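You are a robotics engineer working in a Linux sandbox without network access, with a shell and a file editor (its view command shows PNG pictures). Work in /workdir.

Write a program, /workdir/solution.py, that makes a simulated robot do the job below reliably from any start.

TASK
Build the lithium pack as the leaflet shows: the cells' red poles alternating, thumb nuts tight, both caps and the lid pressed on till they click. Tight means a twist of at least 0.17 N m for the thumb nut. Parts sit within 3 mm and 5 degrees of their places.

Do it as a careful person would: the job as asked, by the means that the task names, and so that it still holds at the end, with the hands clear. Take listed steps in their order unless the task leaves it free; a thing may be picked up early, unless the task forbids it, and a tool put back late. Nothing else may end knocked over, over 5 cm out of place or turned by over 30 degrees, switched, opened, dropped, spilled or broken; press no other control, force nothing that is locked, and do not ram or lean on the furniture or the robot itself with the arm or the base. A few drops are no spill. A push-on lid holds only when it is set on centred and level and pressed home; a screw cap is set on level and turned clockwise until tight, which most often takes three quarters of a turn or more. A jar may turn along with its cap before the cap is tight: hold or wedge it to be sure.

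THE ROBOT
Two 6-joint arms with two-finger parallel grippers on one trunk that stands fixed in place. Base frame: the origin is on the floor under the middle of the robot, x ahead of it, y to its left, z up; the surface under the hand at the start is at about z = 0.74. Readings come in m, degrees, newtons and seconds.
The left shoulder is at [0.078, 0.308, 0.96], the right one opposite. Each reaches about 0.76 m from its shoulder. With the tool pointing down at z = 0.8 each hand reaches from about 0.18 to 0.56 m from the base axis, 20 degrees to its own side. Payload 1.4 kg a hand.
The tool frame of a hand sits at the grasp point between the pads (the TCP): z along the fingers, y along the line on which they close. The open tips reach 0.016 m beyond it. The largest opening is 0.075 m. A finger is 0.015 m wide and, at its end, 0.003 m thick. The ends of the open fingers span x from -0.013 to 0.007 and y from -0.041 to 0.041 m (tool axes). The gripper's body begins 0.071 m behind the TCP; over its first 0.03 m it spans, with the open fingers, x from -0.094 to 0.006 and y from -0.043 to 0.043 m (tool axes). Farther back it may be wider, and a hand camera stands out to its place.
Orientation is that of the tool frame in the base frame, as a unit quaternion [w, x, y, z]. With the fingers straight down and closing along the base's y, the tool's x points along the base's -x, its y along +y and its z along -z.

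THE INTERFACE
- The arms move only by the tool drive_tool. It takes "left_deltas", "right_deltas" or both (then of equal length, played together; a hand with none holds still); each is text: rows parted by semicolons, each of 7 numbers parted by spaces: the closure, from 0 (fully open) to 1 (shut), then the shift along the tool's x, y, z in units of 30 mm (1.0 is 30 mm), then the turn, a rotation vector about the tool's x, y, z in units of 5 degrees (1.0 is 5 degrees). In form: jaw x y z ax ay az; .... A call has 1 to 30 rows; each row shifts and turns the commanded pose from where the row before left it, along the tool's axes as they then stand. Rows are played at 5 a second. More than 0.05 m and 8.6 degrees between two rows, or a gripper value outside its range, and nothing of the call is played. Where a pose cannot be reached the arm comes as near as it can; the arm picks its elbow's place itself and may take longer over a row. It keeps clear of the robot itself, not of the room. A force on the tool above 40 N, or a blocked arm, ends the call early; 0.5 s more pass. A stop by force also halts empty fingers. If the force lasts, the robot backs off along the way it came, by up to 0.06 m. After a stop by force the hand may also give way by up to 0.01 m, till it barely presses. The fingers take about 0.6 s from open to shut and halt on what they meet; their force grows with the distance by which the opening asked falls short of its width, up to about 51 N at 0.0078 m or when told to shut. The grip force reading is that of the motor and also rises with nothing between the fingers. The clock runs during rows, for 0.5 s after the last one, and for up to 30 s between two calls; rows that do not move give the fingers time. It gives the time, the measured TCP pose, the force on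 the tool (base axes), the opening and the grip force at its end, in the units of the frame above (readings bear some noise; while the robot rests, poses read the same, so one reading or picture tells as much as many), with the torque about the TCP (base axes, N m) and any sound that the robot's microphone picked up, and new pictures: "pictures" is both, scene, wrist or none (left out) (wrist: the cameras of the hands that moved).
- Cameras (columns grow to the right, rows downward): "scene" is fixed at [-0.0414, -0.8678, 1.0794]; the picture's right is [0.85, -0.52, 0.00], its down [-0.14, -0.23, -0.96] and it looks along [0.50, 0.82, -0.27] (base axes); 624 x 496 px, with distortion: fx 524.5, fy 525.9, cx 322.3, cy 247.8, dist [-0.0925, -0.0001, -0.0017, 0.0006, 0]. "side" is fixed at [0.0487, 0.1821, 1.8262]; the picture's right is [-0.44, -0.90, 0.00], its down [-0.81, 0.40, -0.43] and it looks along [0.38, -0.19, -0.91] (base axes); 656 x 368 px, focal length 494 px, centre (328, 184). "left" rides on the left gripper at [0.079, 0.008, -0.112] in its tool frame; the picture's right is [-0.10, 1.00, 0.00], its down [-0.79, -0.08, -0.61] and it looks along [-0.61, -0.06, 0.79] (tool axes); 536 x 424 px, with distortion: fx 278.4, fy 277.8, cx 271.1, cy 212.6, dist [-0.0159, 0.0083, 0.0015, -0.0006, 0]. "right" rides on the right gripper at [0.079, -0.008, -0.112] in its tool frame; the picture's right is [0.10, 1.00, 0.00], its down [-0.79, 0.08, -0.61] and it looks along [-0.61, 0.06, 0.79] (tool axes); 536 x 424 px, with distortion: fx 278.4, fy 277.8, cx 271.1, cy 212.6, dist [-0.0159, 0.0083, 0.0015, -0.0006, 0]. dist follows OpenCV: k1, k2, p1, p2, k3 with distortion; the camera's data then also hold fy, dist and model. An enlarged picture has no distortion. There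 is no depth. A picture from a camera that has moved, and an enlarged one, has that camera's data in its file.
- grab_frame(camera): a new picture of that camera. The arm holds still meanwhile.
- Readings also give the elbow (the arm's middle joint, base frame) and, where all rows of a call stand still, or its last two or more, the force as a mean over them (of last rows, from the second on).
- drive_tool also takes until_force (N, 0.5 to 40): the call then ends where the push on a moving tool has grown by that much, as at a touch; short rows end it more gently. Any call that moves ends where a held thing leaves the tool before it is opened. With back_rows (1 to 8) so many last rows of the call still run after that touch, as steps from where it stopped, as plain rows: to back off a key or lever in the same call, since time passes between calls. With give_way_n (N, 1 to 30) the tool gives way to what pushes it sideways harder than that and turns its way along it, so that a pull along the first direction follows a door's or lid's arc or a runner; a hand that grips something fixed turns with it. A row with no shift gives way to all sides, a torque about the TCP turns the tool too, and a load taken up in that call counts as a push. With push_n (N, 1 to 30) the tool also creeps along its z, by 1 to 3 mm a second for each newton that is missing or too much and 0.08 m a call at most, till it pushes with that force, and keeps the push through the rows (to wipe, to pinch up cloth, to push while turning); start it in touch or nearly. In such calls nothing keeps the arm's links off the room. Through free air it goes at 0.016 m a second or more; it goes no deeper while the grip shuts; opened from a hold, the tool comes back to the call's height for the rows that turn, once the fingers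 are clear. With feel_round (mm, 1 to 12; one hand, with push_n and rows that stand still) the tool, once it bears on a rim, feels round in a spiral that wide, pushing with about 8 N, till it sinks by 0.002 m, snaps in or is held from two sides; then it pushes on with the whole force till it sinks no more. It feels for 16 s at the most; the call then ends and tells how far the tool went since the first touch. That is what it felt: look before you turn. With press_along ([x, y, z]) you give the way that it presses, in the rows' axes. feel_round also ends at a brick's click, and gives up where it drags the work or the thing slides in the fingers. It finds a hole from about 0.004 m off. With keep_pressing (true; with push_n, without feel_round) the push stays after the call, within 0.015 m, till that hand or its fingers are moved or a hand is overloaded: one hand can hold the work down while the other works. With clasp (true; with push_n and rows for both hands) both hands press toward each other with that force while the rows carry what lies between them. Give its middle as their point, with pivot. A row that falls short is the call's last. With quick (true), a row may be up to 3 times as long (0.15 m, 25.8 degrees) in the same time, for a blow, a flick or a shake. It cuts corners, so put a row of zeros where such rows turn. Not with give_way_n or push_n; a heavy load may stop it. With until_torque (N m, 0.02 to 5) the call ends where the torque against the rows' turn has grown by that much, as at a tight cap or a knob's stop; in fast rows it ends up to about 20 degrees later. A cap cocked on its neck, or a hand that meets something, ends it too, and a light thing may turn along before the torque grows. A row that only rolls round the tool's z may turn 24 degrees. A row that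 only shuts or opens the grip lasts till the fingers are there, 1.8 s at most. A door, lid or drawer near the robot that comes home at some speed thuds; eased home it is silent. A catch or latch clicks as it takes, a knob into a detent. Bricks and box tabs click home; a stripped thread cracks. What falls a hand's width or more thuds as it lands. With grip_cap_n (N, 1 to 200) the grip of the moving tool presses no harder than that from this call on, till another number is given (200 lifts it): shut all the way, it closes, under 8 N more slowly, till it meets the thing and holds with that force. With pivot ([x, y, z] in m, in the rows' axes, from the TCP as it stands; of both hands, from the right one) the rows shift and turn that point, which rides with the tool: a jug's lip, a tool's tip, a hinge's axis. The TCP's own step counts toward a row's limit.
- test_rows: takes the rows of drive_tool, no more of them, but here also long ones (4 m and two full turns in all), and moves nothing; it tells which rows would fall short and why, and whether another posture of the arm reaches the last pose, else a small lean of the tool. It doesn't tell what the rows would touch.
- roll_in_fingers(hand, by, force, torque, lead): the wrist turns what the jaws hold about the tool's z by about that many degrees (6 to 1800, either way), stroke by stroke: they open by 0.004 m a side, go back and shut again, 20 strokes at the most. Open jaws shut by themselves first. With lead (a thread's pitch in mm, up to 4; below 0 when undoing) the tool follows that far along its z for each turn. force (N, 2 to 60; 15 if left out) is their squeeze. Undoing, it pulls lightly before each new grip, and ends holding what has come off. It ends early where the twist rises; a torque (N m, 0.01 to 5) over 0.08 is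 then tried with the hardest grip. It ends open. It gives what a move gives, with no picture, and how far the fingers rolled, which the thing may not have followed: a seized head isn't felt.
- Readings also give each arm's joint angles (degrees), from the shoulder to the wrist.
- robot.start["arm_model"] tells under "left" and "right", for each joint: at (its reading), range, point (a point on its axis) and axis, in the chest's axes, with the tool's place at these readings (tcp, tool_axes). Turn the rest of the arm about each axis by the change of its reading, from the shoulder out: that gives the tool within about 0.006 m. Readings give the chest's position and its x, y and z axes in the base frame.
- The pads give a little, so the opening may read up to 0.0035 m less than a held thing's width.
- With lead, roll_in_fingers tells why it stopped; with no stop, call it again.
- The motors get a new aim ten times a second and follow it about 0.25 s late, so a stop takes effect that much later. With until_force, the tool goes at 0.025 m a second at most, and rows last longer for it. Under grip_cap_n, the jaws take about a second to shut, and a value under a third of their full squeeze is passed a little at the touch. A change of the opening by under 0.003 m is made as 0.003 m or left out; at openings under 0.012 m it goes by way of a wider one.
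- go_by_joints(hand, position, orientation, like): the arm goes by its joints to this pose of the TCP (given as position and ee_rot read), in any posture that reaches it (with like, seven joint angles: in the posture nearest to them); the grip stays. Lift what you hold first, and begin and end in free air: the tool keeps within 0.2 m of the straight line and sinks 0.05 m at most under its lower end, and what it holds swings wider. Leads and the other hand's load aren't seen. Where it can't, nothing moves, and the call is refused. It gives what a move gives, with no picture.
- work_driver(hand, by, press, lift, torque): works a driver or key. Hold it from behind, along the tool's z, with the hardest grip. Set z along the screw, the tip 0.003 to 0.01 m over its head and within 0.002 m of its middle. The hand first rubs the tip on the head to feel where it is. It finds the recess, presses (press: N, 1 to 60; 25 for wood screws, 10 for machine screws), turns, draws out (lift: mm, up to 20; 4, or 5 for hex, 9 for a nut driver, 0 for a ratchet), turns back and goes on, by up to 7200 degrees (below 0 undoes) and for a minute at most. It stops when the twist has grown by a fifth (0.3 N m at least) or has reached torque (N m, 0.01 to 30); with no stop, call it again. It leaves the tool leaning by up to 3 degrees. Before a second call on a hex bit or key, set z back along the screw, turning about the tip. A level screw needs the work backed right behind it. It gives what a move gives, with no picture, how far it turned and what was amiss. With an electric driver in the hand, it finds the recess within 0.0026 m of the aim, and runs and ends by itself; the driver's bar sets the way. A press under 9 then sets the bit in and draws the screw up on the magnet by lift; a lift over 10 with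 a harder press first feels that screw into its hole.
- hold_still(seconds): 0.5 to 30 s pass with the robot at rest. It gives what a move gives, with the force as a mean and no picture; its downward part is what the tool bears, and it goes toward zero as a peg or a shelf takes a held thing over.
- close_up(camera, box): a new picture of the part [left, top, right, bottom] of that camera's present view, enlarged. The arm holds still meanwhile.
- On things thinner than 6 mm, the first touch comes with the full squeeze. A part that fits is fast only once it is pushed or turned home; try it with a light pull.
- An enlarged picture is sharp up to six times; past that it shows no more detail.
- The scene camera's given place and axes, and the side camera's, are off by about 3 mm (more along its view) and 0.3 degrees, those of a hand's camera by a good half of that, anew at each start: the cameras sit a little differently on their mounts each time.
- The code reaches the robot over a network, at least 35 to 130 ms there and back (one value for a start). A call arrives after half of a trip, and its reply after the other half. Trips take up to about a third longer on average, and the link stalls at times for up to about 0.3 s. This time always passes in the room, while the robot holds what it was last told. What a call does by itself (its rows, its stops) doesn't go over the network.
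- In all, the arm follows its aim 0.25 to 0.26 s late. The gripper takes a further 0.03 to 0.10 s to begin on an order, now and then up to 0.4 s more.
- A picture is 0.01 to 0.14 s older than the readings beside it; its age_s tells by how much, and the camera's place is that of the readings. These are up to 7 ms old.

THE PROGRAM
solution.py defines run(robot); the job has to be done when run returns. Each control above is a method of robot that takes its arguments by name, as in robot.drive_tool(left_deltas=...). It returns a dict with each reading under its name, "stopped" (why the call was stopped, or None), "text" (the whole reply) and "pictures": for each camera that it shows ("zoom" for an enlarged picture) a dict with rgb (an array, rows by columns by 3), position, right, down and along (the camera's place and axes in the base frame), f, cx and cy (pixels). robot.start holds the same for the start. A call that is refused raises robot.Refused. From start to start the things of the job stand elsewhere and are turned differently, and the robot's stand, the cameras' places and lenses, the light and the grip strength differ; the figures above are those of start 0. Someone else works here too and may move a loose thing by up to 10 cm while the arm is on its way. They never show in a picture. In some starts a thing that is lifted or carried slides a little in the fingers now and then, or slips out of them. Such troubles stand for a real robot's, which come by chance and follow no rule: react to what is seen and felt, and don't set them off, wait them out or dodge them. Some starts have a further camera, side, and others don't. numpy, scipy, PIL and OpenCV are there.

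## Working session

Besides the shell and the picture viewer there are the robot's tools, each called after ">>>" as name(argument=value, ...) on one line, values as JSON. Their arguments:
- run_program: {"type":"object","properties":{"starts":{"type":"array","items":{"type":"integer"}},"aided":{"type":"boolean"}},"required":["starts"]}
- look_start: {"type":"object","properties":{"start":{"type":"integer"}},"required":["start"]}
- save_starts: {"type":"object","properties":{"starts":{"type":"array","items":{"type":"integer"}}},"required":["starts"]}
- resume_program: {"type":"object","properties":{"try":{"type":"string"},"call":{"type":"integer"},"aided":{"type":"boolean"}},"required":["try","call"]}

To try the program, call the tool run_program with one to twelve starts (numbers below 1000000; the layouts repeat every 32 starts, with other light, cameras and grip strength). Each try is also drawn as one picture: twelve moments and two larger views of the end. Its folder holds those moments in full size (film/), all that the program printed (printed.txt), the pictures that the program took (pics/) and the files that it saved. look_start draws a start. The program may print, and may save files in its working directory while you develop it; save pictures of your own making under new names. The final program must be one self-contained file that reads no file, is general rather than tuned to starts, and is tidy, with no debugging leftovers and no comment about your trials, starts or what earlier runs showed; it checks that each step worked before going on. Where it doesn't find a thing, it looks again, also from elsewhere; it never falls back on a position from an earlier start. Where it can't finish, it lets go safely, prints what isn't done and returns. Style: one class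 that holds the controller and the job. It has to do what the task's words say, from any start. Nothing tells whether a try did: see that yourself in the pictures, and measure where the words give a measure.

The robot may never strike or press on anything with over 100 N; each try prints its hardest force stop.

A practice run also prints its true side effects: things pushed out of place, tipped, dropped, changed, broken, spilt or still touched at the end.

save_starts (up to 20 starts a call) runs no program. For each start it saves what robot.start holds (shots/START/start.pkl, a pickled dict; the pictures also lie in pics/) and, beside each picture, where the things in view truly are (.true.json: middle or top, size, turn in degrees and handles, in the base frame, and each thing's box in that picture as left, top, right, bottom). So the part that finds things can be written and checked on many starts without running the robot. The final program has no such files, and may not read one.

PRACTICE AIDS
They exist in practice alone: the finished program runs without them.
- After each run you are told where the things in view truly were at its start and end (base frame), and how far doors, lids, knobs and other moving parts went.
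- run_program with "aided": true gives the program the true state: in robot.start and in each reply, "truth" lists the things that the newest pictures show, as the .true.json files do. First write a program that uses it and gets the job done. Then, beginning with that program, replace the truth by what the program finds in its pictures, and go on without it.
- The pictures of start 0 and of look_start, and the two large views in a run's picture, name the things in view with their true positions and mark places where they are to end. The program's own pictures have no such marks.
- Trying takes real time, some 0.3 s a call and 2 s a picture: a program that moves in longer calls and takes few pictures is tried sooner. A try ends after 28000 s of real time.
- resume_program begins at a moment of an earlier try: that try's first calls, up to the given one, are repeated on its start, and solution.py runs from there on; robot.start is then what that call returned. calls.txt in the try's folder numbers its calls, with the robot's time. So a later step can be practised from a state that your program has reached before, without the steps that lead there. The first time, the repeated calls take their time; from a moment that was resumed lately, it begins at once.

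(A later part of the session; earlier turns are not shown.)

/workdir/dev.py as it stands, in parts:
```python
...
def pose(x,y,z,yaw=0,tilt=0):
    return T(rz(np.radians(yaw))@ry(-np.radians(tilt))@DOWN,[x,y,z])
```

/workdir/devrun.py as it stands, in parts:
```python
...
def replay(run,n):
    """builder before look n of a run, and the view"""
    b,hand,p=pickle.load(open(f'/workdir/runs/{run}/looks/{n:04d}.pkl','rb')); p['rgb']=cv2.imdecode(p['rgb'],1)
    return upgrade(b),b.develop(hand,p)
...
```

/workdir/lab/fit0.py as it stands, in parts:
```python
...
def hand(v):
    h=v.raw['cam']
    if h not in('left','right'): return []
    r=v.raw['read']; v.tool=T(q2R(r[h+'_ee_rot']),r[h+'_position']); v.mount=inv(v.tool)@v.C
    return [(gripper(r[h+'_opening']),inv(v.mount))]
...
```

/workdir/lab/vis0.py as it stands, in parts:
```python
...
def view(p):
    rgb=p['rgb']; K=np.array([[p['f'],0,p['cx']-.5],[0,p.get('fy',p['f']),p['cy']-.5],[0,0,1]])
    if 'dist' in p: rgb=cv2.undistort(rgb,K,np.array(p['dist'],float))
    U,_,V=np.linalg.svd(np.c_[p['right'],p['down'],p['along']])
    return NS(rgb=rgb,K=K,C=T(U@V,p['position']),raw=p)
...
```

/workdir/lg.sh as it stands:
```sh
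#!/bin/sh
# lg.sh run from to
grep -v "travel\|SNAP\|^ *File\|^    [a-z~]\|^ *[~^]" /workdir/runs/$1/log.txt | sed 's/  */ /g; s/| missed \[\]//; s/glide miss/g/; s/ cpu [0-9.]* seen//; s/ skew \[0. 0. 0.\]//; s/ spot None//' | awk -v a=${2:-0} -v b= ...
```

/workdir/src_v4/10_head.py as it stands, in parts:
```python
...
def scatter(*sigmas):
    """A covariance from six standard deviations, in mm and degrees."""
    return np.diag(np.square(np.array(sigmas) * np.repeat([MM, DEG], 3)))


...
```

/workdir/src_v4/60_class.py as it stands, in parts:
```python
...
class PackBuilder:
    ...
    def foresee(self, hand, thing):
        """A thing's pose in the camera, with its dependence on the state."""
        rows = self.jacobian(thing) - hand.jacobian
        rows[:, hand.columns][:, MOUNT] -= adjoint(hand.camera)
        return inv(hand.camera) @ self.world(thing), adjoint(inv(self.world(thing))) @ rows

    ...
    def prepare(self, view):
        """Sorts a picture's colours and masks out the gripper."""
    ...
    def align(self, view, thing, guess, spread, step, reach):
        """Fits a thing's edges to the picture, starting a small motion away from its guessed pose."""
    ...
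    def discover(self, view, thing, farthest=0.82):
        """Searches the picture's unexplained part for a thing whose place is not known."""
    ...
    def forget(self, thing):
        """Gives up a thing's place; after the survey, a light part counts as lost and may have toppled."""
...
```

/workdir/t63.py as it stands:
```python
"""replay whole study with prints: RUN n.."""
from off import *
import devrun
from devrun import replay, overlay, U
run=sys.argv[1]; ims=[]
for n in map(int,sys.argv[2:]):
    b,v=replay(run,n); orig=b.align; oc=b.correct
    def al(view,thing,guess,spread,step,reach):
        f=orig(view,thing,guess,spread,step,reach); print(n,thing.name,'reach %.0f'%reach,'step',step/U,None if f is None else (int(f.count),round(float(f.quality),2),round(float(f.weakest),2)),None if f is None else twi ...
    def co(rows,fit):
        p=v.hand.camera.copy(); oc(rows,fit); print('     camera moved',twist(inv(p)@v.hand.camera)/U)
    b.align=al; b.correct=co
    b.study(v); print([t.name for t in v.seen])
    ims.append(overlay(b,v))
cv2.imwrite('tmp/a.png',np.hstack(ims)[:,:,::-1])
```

View /workdir/tmp/a.png

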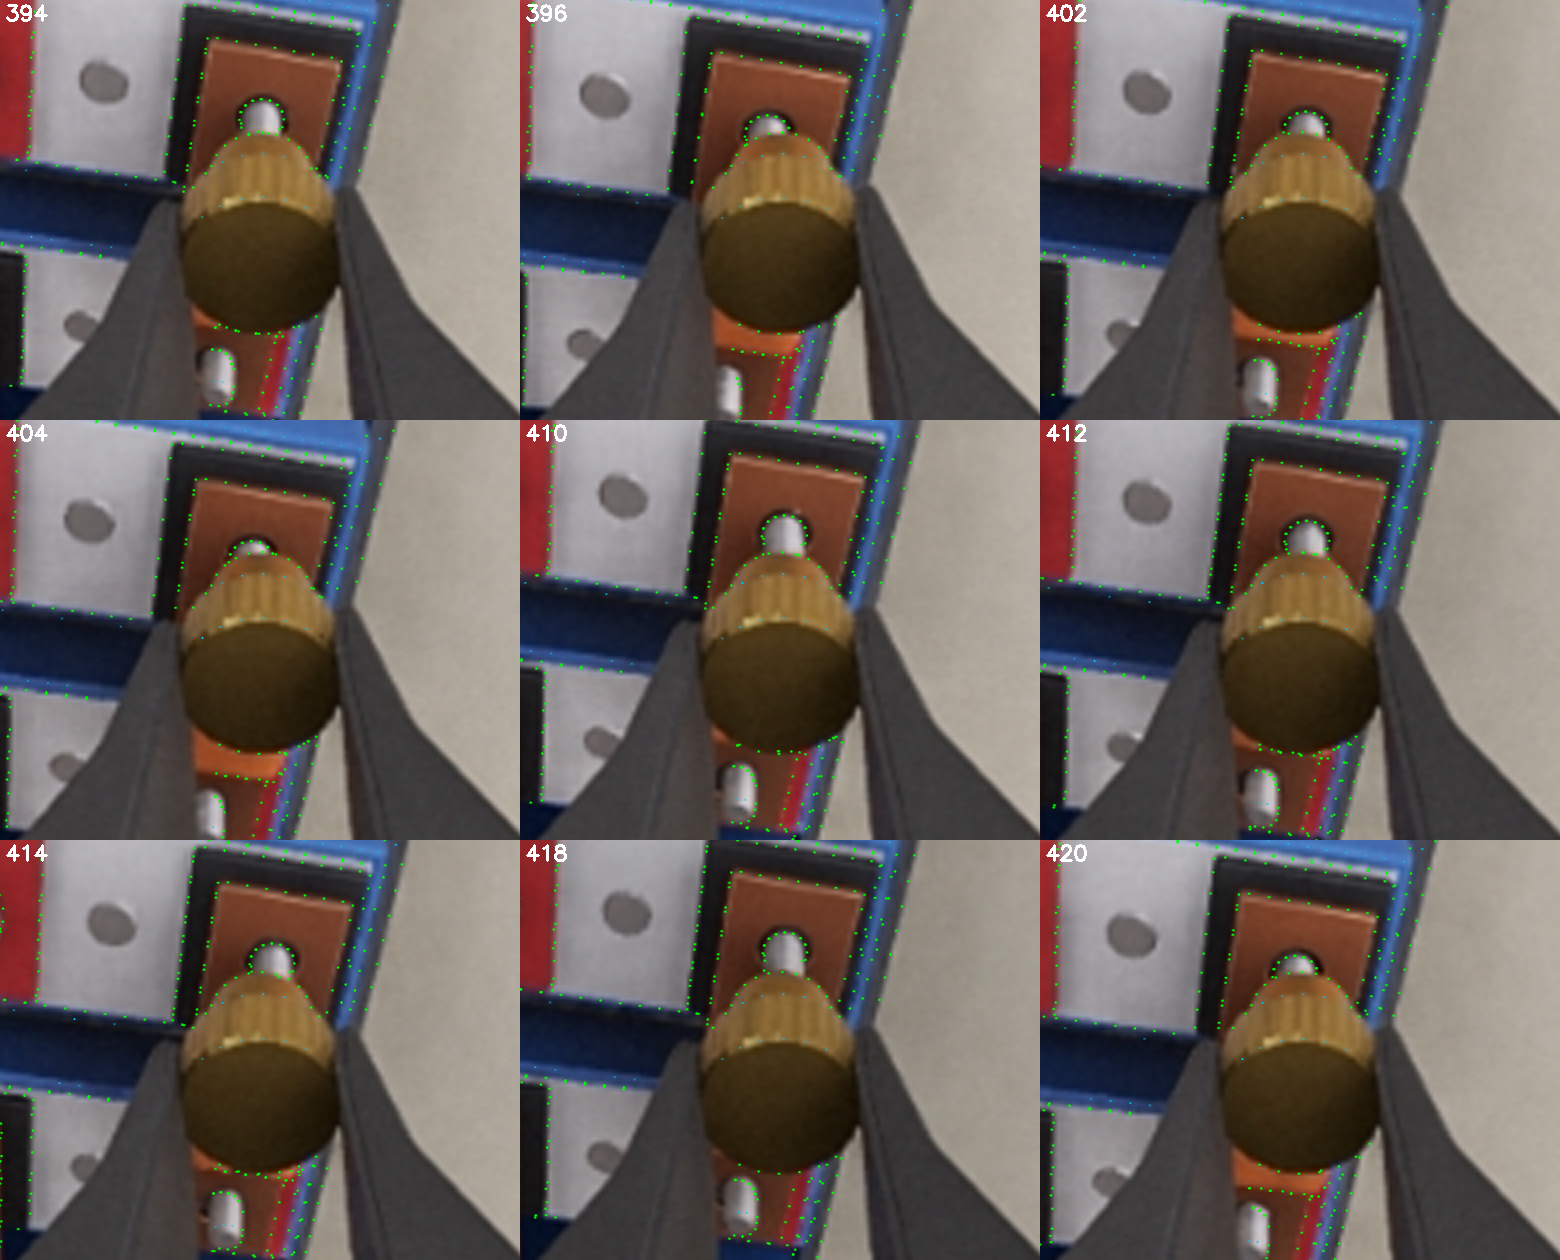

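```bash
cd /workdir && python3 ev.py 035_start16 035_start17 035_start19 035_start20 035_start21 035_start23 | grep -v RIM | cut -c1-150; python3 ev.py $(cd runs; ls -d 028* 024*) | grep slide | cut -c1-120
```

```text
== 035_start16
319 [take l cell 5 t52] slide [3.4, 3.0, 4.6, -6.0, -1.4, -1.2]
== 035_start17
128 [take l spacer 7 t10] slide [1.7, 0.0, 2.5, -0.0, -0.1, -0.0]
== 035_start19
65 [take l spacer 7 t10] slide [-0.1, 0.2, -2.3, -0.1, -0.5, 0.3]
216 [take l cell 4 t30] slide [2.5, 0.0, 1.7, 0.0, 0.0, 0.1]
993 [take r black cap 20 t0] slide [-0.4, -0.0, -2.5, 0.0, -0.0, 0.0]
== 035_start20
79 [take l spacer 9 t20] slide [2.6, 0.0, 1.9, -0.0, -0.2, 0.1]
241 [take r cell 3 t0] slide [-0.4, 0.1, 2.3, 0.0, 0.1, -0.0]
== 035_start21
46 [take l cell 5 t10] slide [0.1, -0.1, 2.6, -0.0, 0.0, -0.1]
477 [take r nut 15 t0] things have moved round the nut
== 035_start23
315 [take l cell 5 t40] slide [2.6, 2.5, -2.1, -4.1, 0.7, -3.9]
840 [take r nut 18 t20] slide [-2.0, 0.0, -3.4, -0.0, -0.4, 0.0]
113 [take l spacer 9 t10] slide [2.0, 0.1, 6.4, -0.2, -1.1, -0.4]
69 [take l spacer 8 t10] slide [7.6, 0.1, -4.5, -0.6, 1.2, 2.7]
71 [insert l spacer 8 t10] slide [3.3, 1.4, -7.4, 1.0, -2.3, -0.1]
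178 [insert l spacer 8 t0] slide [-6.6, -0.1, 6.9, -0.8, -0.8, -0.3]
510 [take l bar 11 t10] slide [0.2, 0.0, 8.0, 0.0, -0.1, 0.0]
827 [take r nut 18 t30] slide [2.4, -0.1, 0.4, 0.2, 0.1, -0.1]
93 [take l spacer 9 t20] slide [-1.6, 0.1, -2.3, -0.4, -0.0, 0.1]
124 [insert l cell 3 t0] slide [-0.6, 0.1, 5.9, 0.1, -1.7, -0.0]
243 [insert l bar 10 t10] slide [2.0, 0.1, 8.8, -0.3, -3.7, 0.2]
279 [set_down r bar 11 t30] slide [0.9, -0.5, 5.9, -0.5, 5.7, 0.0]
580 [take r nut 16 t20] slide [-0.6, -0.0, -2.4, 0.1, 0.4, -0.0]
625 [take l nut 16 t0] slide [-1.9, -0.2, 5.4, 0.5, 0.0, -0.0]
441 [take r nut 14 t0] slide [3.1, -0.0, 3.9, -0.1, 1.1, -0.0]
460 [insert r nut 18 t0] slide [1.5, -1.0, 0.5, -2.6, -10.5, 0.4]
466 [insert r nut 18 t0] slide [0.0, 0.4, -0.4, 1.1, -1.0, -0.0]
181 [insert l cell 2 t0] slide [-1.0, -0.1, 5.2, -0.1, -1.3, 0.3]
101 [take l spacer 9 t30] slide [-2.5, -0.1, -1.1, -0.2, -0.4, -0.1]
213 [insert l cell 5 t-20] slide [-1.7, 0.3, 6.4, 0.2, -1.1, -0.5]
550 [take l nut 13 t0] slide [-0.1, 0.2, -2.5, -0.2, -0.1, 0.0]
954 [take r lid 6 t30] slide [3.4, 0.0, 3.3, -0.6, 0.7, -0.1]
256 [insert r cell 4 t0] slide [1.2, -0.2, 5.7, -0.1, -1.3, 0.2]
829 [take r nut 17 t30] slide [3.4, -0.1, 3.5, 0.2, 0.2, -0.1]
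141 [take l spacer 7 t20] slide [-1.6, -0.0, -2.3, 0.2, -0.2, -0.1]
253 [take l spacer 9 t10] slide [1.0, -0.1, 2.8, -0.3, -0.3, -0.0]
303 [take l cell 4 t20] slide [1.8, -0.2, 3.8, 0.0, -1.4, 0.3]
385 [take l cell 5 t50] slide [-0.7, 2.0, -0.5, -6.2, -0.4, -4.6]
414 [take r cell 5 t0] slide [0.3, 0.1, -2.8, 0.3, -0.2, -0.0]
420 [insert r cell 5 t0] slide [0.6, 0.1, 2.3, 0.1, -1.9, -0.2]
1024 [take r nut 18 t0] slide [0.3, 0.0, -3.0, -0.0, 0.2, 0.0]
```

```bash
cd /workdir && python3 t63.py 035_start18 161 163 166 173 189 | grep -A1 "spacer 9" | cut -c1-170; python3 t62.py 035_start18 "spacer 9" 161 163 166 173 189 >/dev/null
```

```text
161 spacer 9 reach 5 step [0. 0. 0. 0. 0. 0.] (165, 0.81, 0.8) [-0.4 -0.7 -0.1 -0.2  0.5  0.1]
     camera moved [ 0.  0. -0. -0.  0.  0.]
--
['spacer 9', 'spacer 8', 'rack 1']
163 red cap 19 reach 4 step [0. 0. 0. 0. 0. 0.] (31, 1.0, 1.0) [ 0.3  0.6 -0.2  0.   0.   0. ]
--
163 spacer 9 reach 4 step [0. 0. 0. 0. 0. 0.] (165, 0.76, 0.72) [ 0.4  0.5  0.3  1.3 -0.  -0.1]
     camera moved [-0.  0.  0. -0.  0.  0.]
--
['red cap 19', 'nut 18', 'nut 17', 'bar 10', 'spacer 9', 'spacer 8', 'spacer 7', 'cell 5', 'cell 2', 'rack 1', 'case 0']
166 red cap 19 reach 4 step [0. 0. 0. 0. 0. 0.] (25, 1.0, 1.0) [ 0.1  0.1  0.  -0.   0.   0. ]
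--
166 spacer 9 reach 4 step [0. 0. 0. 0. 0. 0.] (163, 0.76, 0.73) [ 0.3  0.6  0.2  1.   0.  -0. ]
     camera moved [-0. -0.  0. -0.  0.  0.]
--
['red cap 19', 'nut 18', 'nut 17', 'bar 10', 'spacer 9', 'spacer 8', 'spacer 7', 'cell 5', 'cell 2', 'rack 1', 'case 0']
173 nut 18 reach 4 step [0. 0. 0. 0. 0. 0.] (33, 1.0, 1.0) [ 0.8  0.6  0.2 -0.  -0.1  0.1]
--
173 spacer 9 reach 7 step [0. 0. 0. 0. 0. 0.] (181, 0.66, 0.66) [ 0.4 -2.3 -0.7  1.   0.3 -0. ]
     camera moved [-0.  -0.  -0.1 -0.   0.   0. ]
--
['nut 18', 'nut 17', 'bar 10', 'spacer 9', 'spacer 7', 'cell 5', 'cell 2', 'rack 1', 'case 0']
189 nut 18 reach 4 step [0. 0. 0. 0. 0. 0.] (33, 1.0, 1.0) [-0.4 -0.  -0.3  0.   0.  -0. ]
--
189 spacer 9 reach 7 step [0. 0. 0. 0. 0. 0.] (197, 0.8, 0.77) [ 0.6 -2.5 -1.4  0.3  0.1  0.2]
     camera moved [-0. -0. -0. -0.  0.  0.]
--
['nut 18', 'nut 17', 'bar 10', 'spacer 9', 'spacer 7', 'cell 2', 'case 0']
```

View /workdir/tmp/a.png

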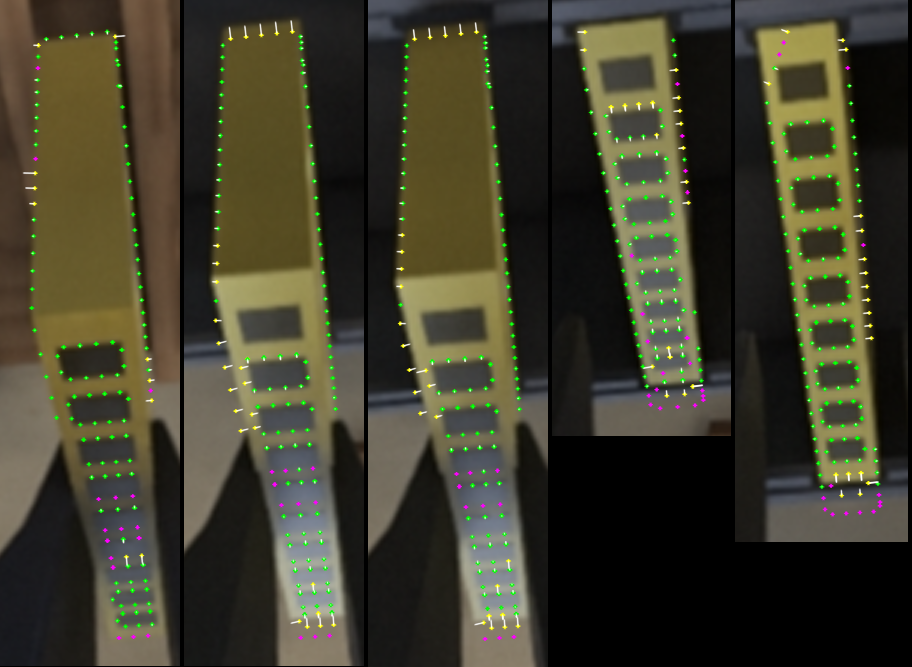

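```bash
cd /workdir && ./lg.sh 035_start22 1035 1060 170 | grep -v " line_up\| bear\|jaws" | cut -c1-140; cat > t66.py <<'E'
"""ML estimate of the held thing relative to prior, in tool axes"""
from off import *
import devrun
from devrun import replay,U
run=sys.argv[1]
for n in map(int,sys.argv[2:]):
    b,v=replay(run,n); b.prepare(v); t=v.hand.held
    guess,rows=b.foresee(v.hand,t); spread=rows@b.covariance@rows.T
    f=b.align(v,t,guess,3*spread+0.015*scatter(5,5,5,5,5,5),np.zeros(6),5)
    A=np.kron(np.eye(2),t.pose[:3,:3])
    big=scatter(20,20,20,30,30,0.01); C=inv(inv(big)+f.information)
    print(n,'q %.2f n %d'%(f.quality,f.count),'prior sd',np.sqrt(np.diag(A@spread@A.T))/U,'ML',A@C@f.pull/U,'sd',np.sqrt(np.diag(A@C@A.T))/U)
E
python3 t66.py 035_start22 $(ls runs/035_start22/ov | awk -F. '$1>=1047 && $1<=1100 {print $1+0}') 386 394 402 1199 1201 1207
```

```text
1035 1677.7 g [-0.5 -0.4 -3.8] [-0.3 -0. -0. ] F [-3.4 -2.8 -2.3] z 162.0
1036 1677.7 look right redcap19 nut18 nut16 nut15 nut14 nut13 bar12 bar11 bar10 spacer9 spacer8 spacer7 cell5 cell4 cell3 cell2 case0  
1036 1677.7 INSPECT nut at (75, 25) [ 0.6 -1.7 0.6] True True
1036 1677.7 fill red cap at (-75, -25)
1036 1677.7 take [left red cap 19 tilt 0 g1 cost 0.4]
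1042 1697.8 look left redcap19 cell4  
1043 1699.3 g [ 0.9 -1.7 1.6] [-0.3 0.3 0.1] F [-2. 1.4 0.9] z 45.6
1044 1700.3 g [-1.2 2. -4.2] [0.5 0.1 0.1] F [-6.5 11.7 0.1] z 39.8
1045 1701.1 g [ 0.7 -1.3 0.5] [-0.2 0.2 0.1] F [ 6.5 -11. -0.8] z 44.6
1046 1701.1 look left redcap19  
1047 1702.5 g [ 0.3 -1.7 1.6] [-0.6 0. 0.3] F [ 1. -0.6 -0.2] z 25.6
1048 1703.3 g [0.2 0.2 0.1] [0.1 0.2 0.2] F [-4.6 8.7 0.8] z 24.1
1049 1703.3 look left redcap19  
1050 1704.7 lift left 0.026
1051 1705.9 g [-1.2 2.7 -6.8] [0.5 0. 0.2] F [-0.6 1.3 -1. ] z 19.4
1052 1705.9 look left redcap19  in hand [ 1.4 -0.1 -0.2 0. -0.2 -0. ]
1052 1705.9 insert [left red cap 19 tilt 0 g1 cost 0.4] red cap at (-75, -25)
1054 1712.2 look left redcap19 nut17 nut16 nut14 nut13 bar12 bar10 cell5 cell3 cell2 case0  in hand [ 1.8 -0.1 -0.8 0. -0.3 -0. ]
1055 1713.7 g [-0. 1. 0.5] [-0.3 -0. 0.1] F [0.1 0.6 2.1] z 125.9
1056 1714.6 g [-0.4 1.4 -1. ] [0.1 0.1 0.1] F [-1.3 0.4 0.2] z 124.4
1057 1715.5 g [-0.2 1.3 -0.7] [-0. 0.1 -0.3] F [-4.4 2.3 -0.2] z 124.7
1058 1716.3 g [-0.1 1.4 -1.4] [ 0.2 0.2 -0.4] F [-1.1 0.8 -0.5] z 124.0
1059 1717.2 g [1.2 0. 1.1] [-0. 0.2 -0. ] F [-2.1 1.5 -0.4] z 126.5
1060 1717.2 look left redcap19 nut17 nut16 nut14 nut13 bar12 bar10 cell5 cell2 case0  in hand [ 1.9 -0. -1.3 0. 0.1 -0. ]Traceback (most recent call last):
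  File "/workdir/t66.py", line 8, in <module>
    guess,rows=b.foresee(v.hand,t); spread=rows@b.covariance@rows.T
               ~~~~~~~~~^^^^^^^^^^
  File "/workdir/pack.py", line 719, in foresee
    rows = self.jacobian(thing) - hand.jacobian
           ~~~~~~~~~~~~~^^^^^^^
  File "/workdir/pack.py", line 691, in jacobian
    rows = self.jacobian(thing.parent).copy() if thing.parent else np.zeros((6, len(self.covariance)))
                                                 ^^^^^^^^^^^^
AttributeError: 'NoneType' object has no attribute 'parent'
```

```bash
cd /workdir && python3 t66.py 035_start22 1052 1054 1060 1066 1072 1078 1080 386 394 402 1199 1201 1207; python3 t66.py 035_start21 $(grep "look.*cap.*in hand" runs/035_start21/log.txt | tail -14 | head -8 | awk '{print $1}')
```

```text
1052 q 1.00 n 23 prior sd [0.6 0.2 0.8 0.1 0.5 0.2] ML [ 1.8 -0.  -1.5 -0.8 -0.8 -0. ] sd [0.5 0.3 0.8 0.9 0.6 0. ]
1054 q 0.94 n 17 prior sd [0.3 0.1 0.5 0.1 0.4 0.2] ML [ 1.3 -0.  -2.3  0.3 -0.7  0. ] sd [0.6 0.3 0.9 1.3 0.9 0. ]
1060 q 0.67 n 15 prior sd [0.3 0.1 0.4 0.1 0.3 0.2] ML [ 0.9  0.1 -1.5  0.4 -0.3  0. ] sd [0.6 0.3 1.1 1.5 0.9 0. ]
1066 q 0.72 n 18 prior sd [0.3 0.1 0.4 0.1 0.3 0.2] ML [ 0.5 -0.  -0.9 -0.  -1.  -0. ] sd [0.6 0.3 1.  1.4 0.9 0. ]
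1072 q 0.67 n 18 prior sd [0.2 0.1 0.4 0.1 0.3 0.2] ML [ 0.5 -0.1 -0.9 -0.  -0.9 -0. ] sd [0.6 0.3 1.  1.4 0.9 0. ]
1078 q 0.83 n 18 prior sd [0.2 0.1 0.3 0.1 0.3 0.2] ML [ 0.4  0.  -0.7 -0.1 -0.7 -0. ] sd [0.6 0.3 0.9 1.3 0.9 0. ]
1080 q 0.69 n 16 prior sd [0.2 0.1 0.3 0.1 0.3 0.2] ML [ 1.3  0.4 -2.1 -3.2  3.  -0. ] sd [1.1 0.6 1.4 1.9 1.3 0. ]
386 q 1.00 n 19 prior sd [0.6 0.2 0.5 0.1 0.5 0.2] ML [ 0.6 -0.2  0.4  0.1 -0.2 -0. ] sd [0.5 0.3 1.  1.  0.7 0. ]
394 q 1.00 n 19 prior sd [0.2 0.1 0.3 0.1 0.3 0.2] ML [-0.1  0.   0.8 -1.   1.6  0. ] sd [0.6 0.3 1.1 1.2 0.8 0. ]
402 q 1.00 n 19 prior sd [0.2 0.1 0.3 0.1 0.3 0.2] ML [-0.   0.   0.7 -1.   1.5  0. ] sd [0.6 0.2 1.1 1.1 0.8 0. ]
1199 q 1.00 n 24 prior sd [0.5 0.2 0.5 0.1 0.5 0.2] ML [ 0.4 -0.1 -0.7 -0.9  0.2  0.2] sd [0.5 0.3 0.7 1.  0.7 0.2]
1201 q 1.00 n 20 prior sd [0.3 0.1 0.4 0.1 0.4 0.2] ML [ 0.4 -0.1 -0.8  0.6 -0.6 -0.1] sd [0.5 0.3 0.8 1.3 0.7 0.2]
1207 q 0.89 n 19 prior sd [0.3 0.1 0.3 0.1 0.3 0.2] ML [ 0.3 -0.1 -0.5  1.2 -0.2 -0.2] sd [0.5 0.3 0.8 1.3 0.7 0.2]
836 q 0.76 n 25 prior sd [0.3 0.1 0.4 0.2 0.5 0.2] ML [ 1.  -0.1 -2.2  0.1 -1.1 -0.1] sd [0.9 0.2 1.8 1.  1.5 0.8]
852 q 1.00 n 20 prior sd [0.6 0.2 0.6 0.1 0.6 0.2] ML [ 0.3 -0.1  0.9 -0.6  0.4 -0. ] sd [0.6 0.2 1.  1.1 0.9 0. ]
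927 q 1.00 n 22 prior sd [0.6 0.2 0.5 0.1 0.5 0.2] ML [ 1.2 -0.3 -0.8  1.  -0.  -0. ] sd [0.6 0.3 0.9 1.4 1.  0. ]
929 q 0.71 n 14 prior sd [0.3 0.1 0.4 0.1 0.4 0.2] ML [ 0.6 -0.2 -1.   0.1  0.4 -0. ] sd [0.7 0.3 1.1 1.4 1.  0. ]
934 q 1.00 n 17 prior sd [0.3 0.1 0.3 0.1 0.4 0.2] ML [ 0.9  0.1 -1.1 -1.   0.7  0. ] sd [0.6 0.3 0.9 1.4 0.9 0. ]
951 q 1.00 n 22 prior sd [0.5 0.2 0.5 0.1 0.5 0.2] ML [ 1.3 -0.3 -1.2  0.8 -0.3  0. ] sd [0.6 0.3 0.9 1.2 0.8 0. ]
953 q 1.00 n 17 prior sd [0.3 0.1 0.4 0.1 0.4 0.2] ML [ 0.8 -0.2 -1.1  0.5 -0.2 -0. ] sd [0.7 0.3 0.9 1.3 1.  0. ]
959 q 0.95 n 19 prior sd [0.3 0.1 0.3 0.1 0.4 0.2] ML [ 0.8 -0.3 -1.2  0.6  0.  -0. ] sd [0.7 0.4 1.  1.5 1.  0. ]
```

```bash
cd /workdir && for r in 035_start17 035_start19 035_start20 035_start21 035_start23 028_start8 028_start13 028_start14; do echo == $r; awk '/insert \[(left|right) lid/{f=1} f' runs/$r/log.txt | grep " look " | sed 's/  */ /g; s/cpu [0-9.]* seen//; s/in hand.*//' | cut -c1-190; done
```

```text
== 035_start17
1021 1633.8 look right  redcap19 nut18 nut15 nut14 nut13 bar12 bar11 bar10 lid6 cell4 cell3 cell2 rack1 case0 | missed ['nut 17'] 
1027 1639.9 look right  nut14 nut13 bar12 bar11 bar10 lid6 cell4 cell3 cell2 rack1 case0 | missed ['nut 15', 'nut 17', 'nut 18'] 
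1029 1642.9 look right  nut17 nut15 nut14 nut13 bar12 bar11 bar10 lid6 cell4 cell3 rack1 case0 | missed ['nut 18'] 
1035 1648.4 look right  nut18 nut17 nut15 nut14 nut13 bar12 bar11 bar10 lid6 cell4 cell3 cell2 rack1 case0 | missed [] 
1041 1653.8 look right  nut18 nut17 nut14 nut13 bar12 bar11 bar10 lid6 cell4 cell3 cell2 case0 | missed ['rack 1', 'nut 15'] 
1047 1658.9 look right  nut17 nut15 nut14 nut13 bar12 bar11 bar10 lid6 cell4 cell3 cell2 case0 | missed ['rack 1', 'nut 18'] 
1049 1660.3 look right  nut17 nut13 bar12 bar11 bar10 lid6 cell4 cell3 cell2 rack1 case0 | missed ['nut 14', 'nut 15', 'nut 18'] 
1057 1671.0 look right  redcap19 nut18 nut17 nut15 nut14 bar12 bar11 bar10 lid6 cell4 cell3 cell2 rack1 case0 | missed [] 
== 035_start19
1047 1544.0 look right  redcap19 nut17 nut16 nut15 nut14 nut13 bar12 bar11 bar10 lid6 cell5 cell4 cell2 rack1 case0 | missed [] 
1053 1549.7 look right  nut17 nut16 nut15 nut14 nut13 bar12 bar11 bar10 lid6 cell5 cell4 cell2 rack1 case0 | missed [] 
1057 1552.9 look right  nut17 nut16 nut15 nut14 nut13 bar12 bar11 bar10 lid6 cell5 cell4 cell2 rack1 case0 | missed [] 
1060 1555.3 look right  nut17 nut16 nut15 nut14 nut13 bar12 bar11 bar10 lid6 cell5 cell4 cell2 rack1 case0 | missed [] 
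1062 1557.9 look right  blackcap20 nut17 nut16 nut15 nut14 nut13 bar12 bar11 bar10 lid6 cell5 cell4 rack1 case0 | missed [] 
1068 1562.5 look right  nut17 nut16 nut15 nut14 nut13 bar12 bar11 bar10 lid6 cell5 cell4 cell2 rack1 case0 | missed [] 
1071 1564.4 look right  nut17 nut16 nut15 nut14 nut13 bar12 bar11 bar10 lid6 cell5 cell4 cell2 rack1 case0 | missed [] 
1080 1576.3 look right  redcap19 nut17 nut16 nut15 nut14 bar12 bar11 bar10 lid6 cell5 cell4 cell2 rack1 case0 | missed [] 
== 035_start20
 960 1560.3 look right  redcap19 nut18 nut15 nut14 nut13 bar12 bar11 bar10 spacer7 lid6 cell5 cell3 cell2 rack1 case0 | missed [] 
 962 1563.2 look right  blackcap20 nut18 nut17 nut16 nut15 nut14 nut13 bar12 bar11 bar10 lid6 cell5 cell4 cell3 cell2 rack1 case0 | missed [] 
 967 1567.1 look right  blackcap20 nut17 nut16 nut15 nut14 nut13 bar12 bar11 bar10 lid6 cell5 cell4 cell3 cell2 rack1 case0 | missed [] 
 976 1578.2 look right  blackcap20 redcap19 nut15 nut14 nut13 bar12 bar11 bar10 lid6 cell5 cell4 cell3 cell2 rack1 | missed ['nut 16'] 
== 035_start21
1003 1520.3 look right  redcap19 nut18 nut16 nut15 nut14 bar12 bar11 bar10 spacer7 lid6 cell5 cell4 cell3 rack1 case0 | missed [] 
1007 1524.4 look right  blackcap20 nut18 nut17 nut16 nut15 nut13 bar12 bar11 bar10 lid6 cell5 cell4 cell3 cell2 rack1 case0 | missed [] 
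1013 1528.8 look right  blackcap20 nut18 nut17 nut16 nut15 bar12 bar11 bar10 lid6 cell5 cell4 cell3 cell2 rack1 case0 | missed ['nut 13'] 
1015 1530.1 look right  blackcap20 nut18 nut17 nut16 nut15 nut13 bar12 bar11 bar10 lid6 cell5 cell4 cell3 cell2 rack1 case0 | missed [] 
1017 1531.4 look right  blackcap20 nut18 nut17 nut16 nut15 nut13 bar12 bar11 bar10 lid6 cell5 cell4 cell2 rack1 case0 | missed [] 
1025 1541.0 look right  blackcap20 redcap19 nut18 nut17 nut16 nut15 nut13 bar12 bar11 bar10 lid6 cell5 cell4 cell3 cell2 rack1 case0 | missed [] 
== 035_start23
 941 1554.6 look right  redcap19 nut17 nut16 nut15 nut14 nut13 bar12 bar11 bar10 spacer8 lid6 cell5 cell4 cell2 rack1 case0 | missed [] 
 947 1560.8 look right  blackcap20 nut16 nut15 nut14 nut13 bar12 bar11 bar10 spacer8 lid6 cell5 cell4 cell3 cell2 rack1 case0 | missed [] 
 950 1562.9 look right  blackcap20 nut16 nut15 nut14 nut13 bar12 bar11 bar10 spacer8 lid6 cell5 cell4 cell3 cell2 rack1 case0 | missed [] 
 956 1567.5 look right  blackcap20 nut16 nut15 nut14 nut13 bar12 bar11 bar10 spacer8 lid6 cell5 cell4 cell2 rack1 case0 | missed [] 
 965 1579.2 look right  blackcap20 redcap19 nut16 nut15 nut14 nut13 bar12 bar11 bar10 spacer8 lid6 cell5 cell4 cell2 rack1 case0 | missed [] 
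== 028_start8
1084 1652.8 look right  redcap19 nut17 nut16 nut15 nut14 nut13 bar11 bar10 lid6 cell4 cell3 cell2 rack1 case0 | missed [] 
1090 1658.8 look right  blackcap20 nut17 nut16 nut15 nut14 nut13 bar12 bar11 bar10 lid6 cell4 cell3 cell2 rack1 | missed [] 
1095 1663.1 look right  blackcap20 nut17 nut16 nut15 nut14 nut13 bar12 bar11 bar10 lid6 cell4 cell3 cell2 rack1 case0 | missed [] 
1104 1676.4 look right  redcap19 nut17 nut16 nut15 nut14 bar12 bar11 bar10 lid6 cell4 cell3 cell2 rack1 case0 | missed [] 
== 028_start13
 989 1582.5 look right  redcap19 nut18 nut16 nut14 nut13 bar12 bar11 bar10 lid6 cell4 cell3 cell2 rack1 case0 | missed ['nut 17'] 
 995 1588.5 look right  blackcap20 nut18 nut17 nut16 nut15 bar12 bar11 bar10 lid6 cell5 cell4 cell3 cell2 rack1 case0 | missed ['nut 14'] 
1001 1593.1 look right  blackcap20 nut18 nut17 nut16 nut15 bar12 bar11 bar10 lid6 cell5 cell4 cell3 cell2 rack1 case0 | missed ['nut 14'] 
1009 1603.8 look right  nut17 nut16 nut14 bar12 bar11 bar10 lid6 cell5 cell4 cell3 cell2 rack1 case0 | missed ['nut 18'] 
== 028_start14
 985 1514.9 look right  blackcap20 nut16 nut15 nut14 nut13 bar12 bar11 bar10 lid6 cell4 cell3 cell2 rack1 case0 | missed [] 
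 989 1519.2 look right  blackcap20 nut18 nut16 nut15 nut14 nut13 bar12 bar11 bar10 lid6 cell4 cell3 cell2 rack1 case0 | missed [] 
 993 1522.0 look right  blackcap20 nut18 nut16 nut15 nut14 nut13 bar12 bar11 bar10 lid6 cell4 cell3 cell2 rack1 case0 | missed [] 
1002 1534.2 look right  blackcap20 nut17 nut16 nut15 nut14 nut13 bar12 bar11 bar10 lid6 cell4 cell3 cell2 rack1 case0 | missed [] 
```

```bash
cd /workdir && cat > t67.py <<'E'
from off import *
import devrun
for n in (45,48,51,54,57,60,82,105,138):
    b,v=devrun.replay('035_start18',n); t=b.case
    if t.known: b.forget(t)
    b.prepare(v); orig=b.align; out=[]
    def al(view,thing,*a):
        f=orig(view,thing,*a)
        if f: out.append('(n%d q%.2f w%.2f)'%(f.count,f.quality,f.weakest))
        return f
    b.align=al
    oa=pack.agreement
    def ag(view,points,poses,blocked):
        r=oa(view,points,poses,blocked)
        if poses.ndim==2 and len(points)>250: out.append('[m%.2f c%.2f %s]'%(r[0]/max(r[1],1),r[1]/r[2],np.round((view.hand.camera@poses)[:2,3],2)))
        return r
    pack.agreement=ag
    ok=b.discover(v,t); pack.agreement=oa
    print(n,ok,np.round(t.pose[:3,3]*1000),' '.join(out))
E
python3 t67.py
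```

```text
45 False [389. 156. 740.] [m0.50 c0.83 [0.4 0.2]] (n136 q0.16 w0.13)
48 False [389. 156. 740.] [m0.46 c0.97 [0.4 0.1]] (n147 q0.31 w0.26) [m0.38 c0.96 [0.3 0.2]] (n351 q0.04 w0.02) [m0.47 c0.88 [0.3 0.2]] (n221 q0.01 w0.02)
51 True [247. 129. 740.] [m0.37 c0.88 [0.3 0.2]] (n232 q0.05 w0.04) [m0.41 c0.90 [0.3 0.2]] (n225 q0.04 w0.05) [m0.43 c0.68 [0.2 0.1]] (n144 q0.72 w0.05)
54 False [389. 156. 740.] [m0.44 c0.14 [0.4 0.2]] [m0.58 c0.16 [0.4 0.7]]
57 False [389. 156. 740.] [m0.34 c0.70 [0.4 0.1]] (n261 q0.20 w0.15) [m0.32 c0.51 [ 0.2 -0.1]] [m0.44 c0.48 [0.3 0.1]]
60 False [389. 156. 740.] [m0.30 c0.89 [0.3 0.1]] (n162 q0.07 w0.04) [m0.24 c0.83 [0.3 0.1]] (n234 q0.02 w0.02) [m0.29 c0.85 [ 0.2 -0. ]] (n118 q0.42 w0.25) [m0.20 c0.89 [0.2 0.1]] (n131 q0.38 w0.13)
82 False [389. 156. 740.] [m0.42 c0.61 [0.4 0.2]] (n107 q0.06 w0.05) [m0.41 c0.63 [0.4 0.1]] (n150 q0.10 w0.03)
105 True [247. 336. 740.] [m0.53 c0.82 [0.2 0.3]] (n138 q0.62 w0.08)
138 False [390. 154. 740.] [m0.48 c0.58 [0.4 0.1]]
```

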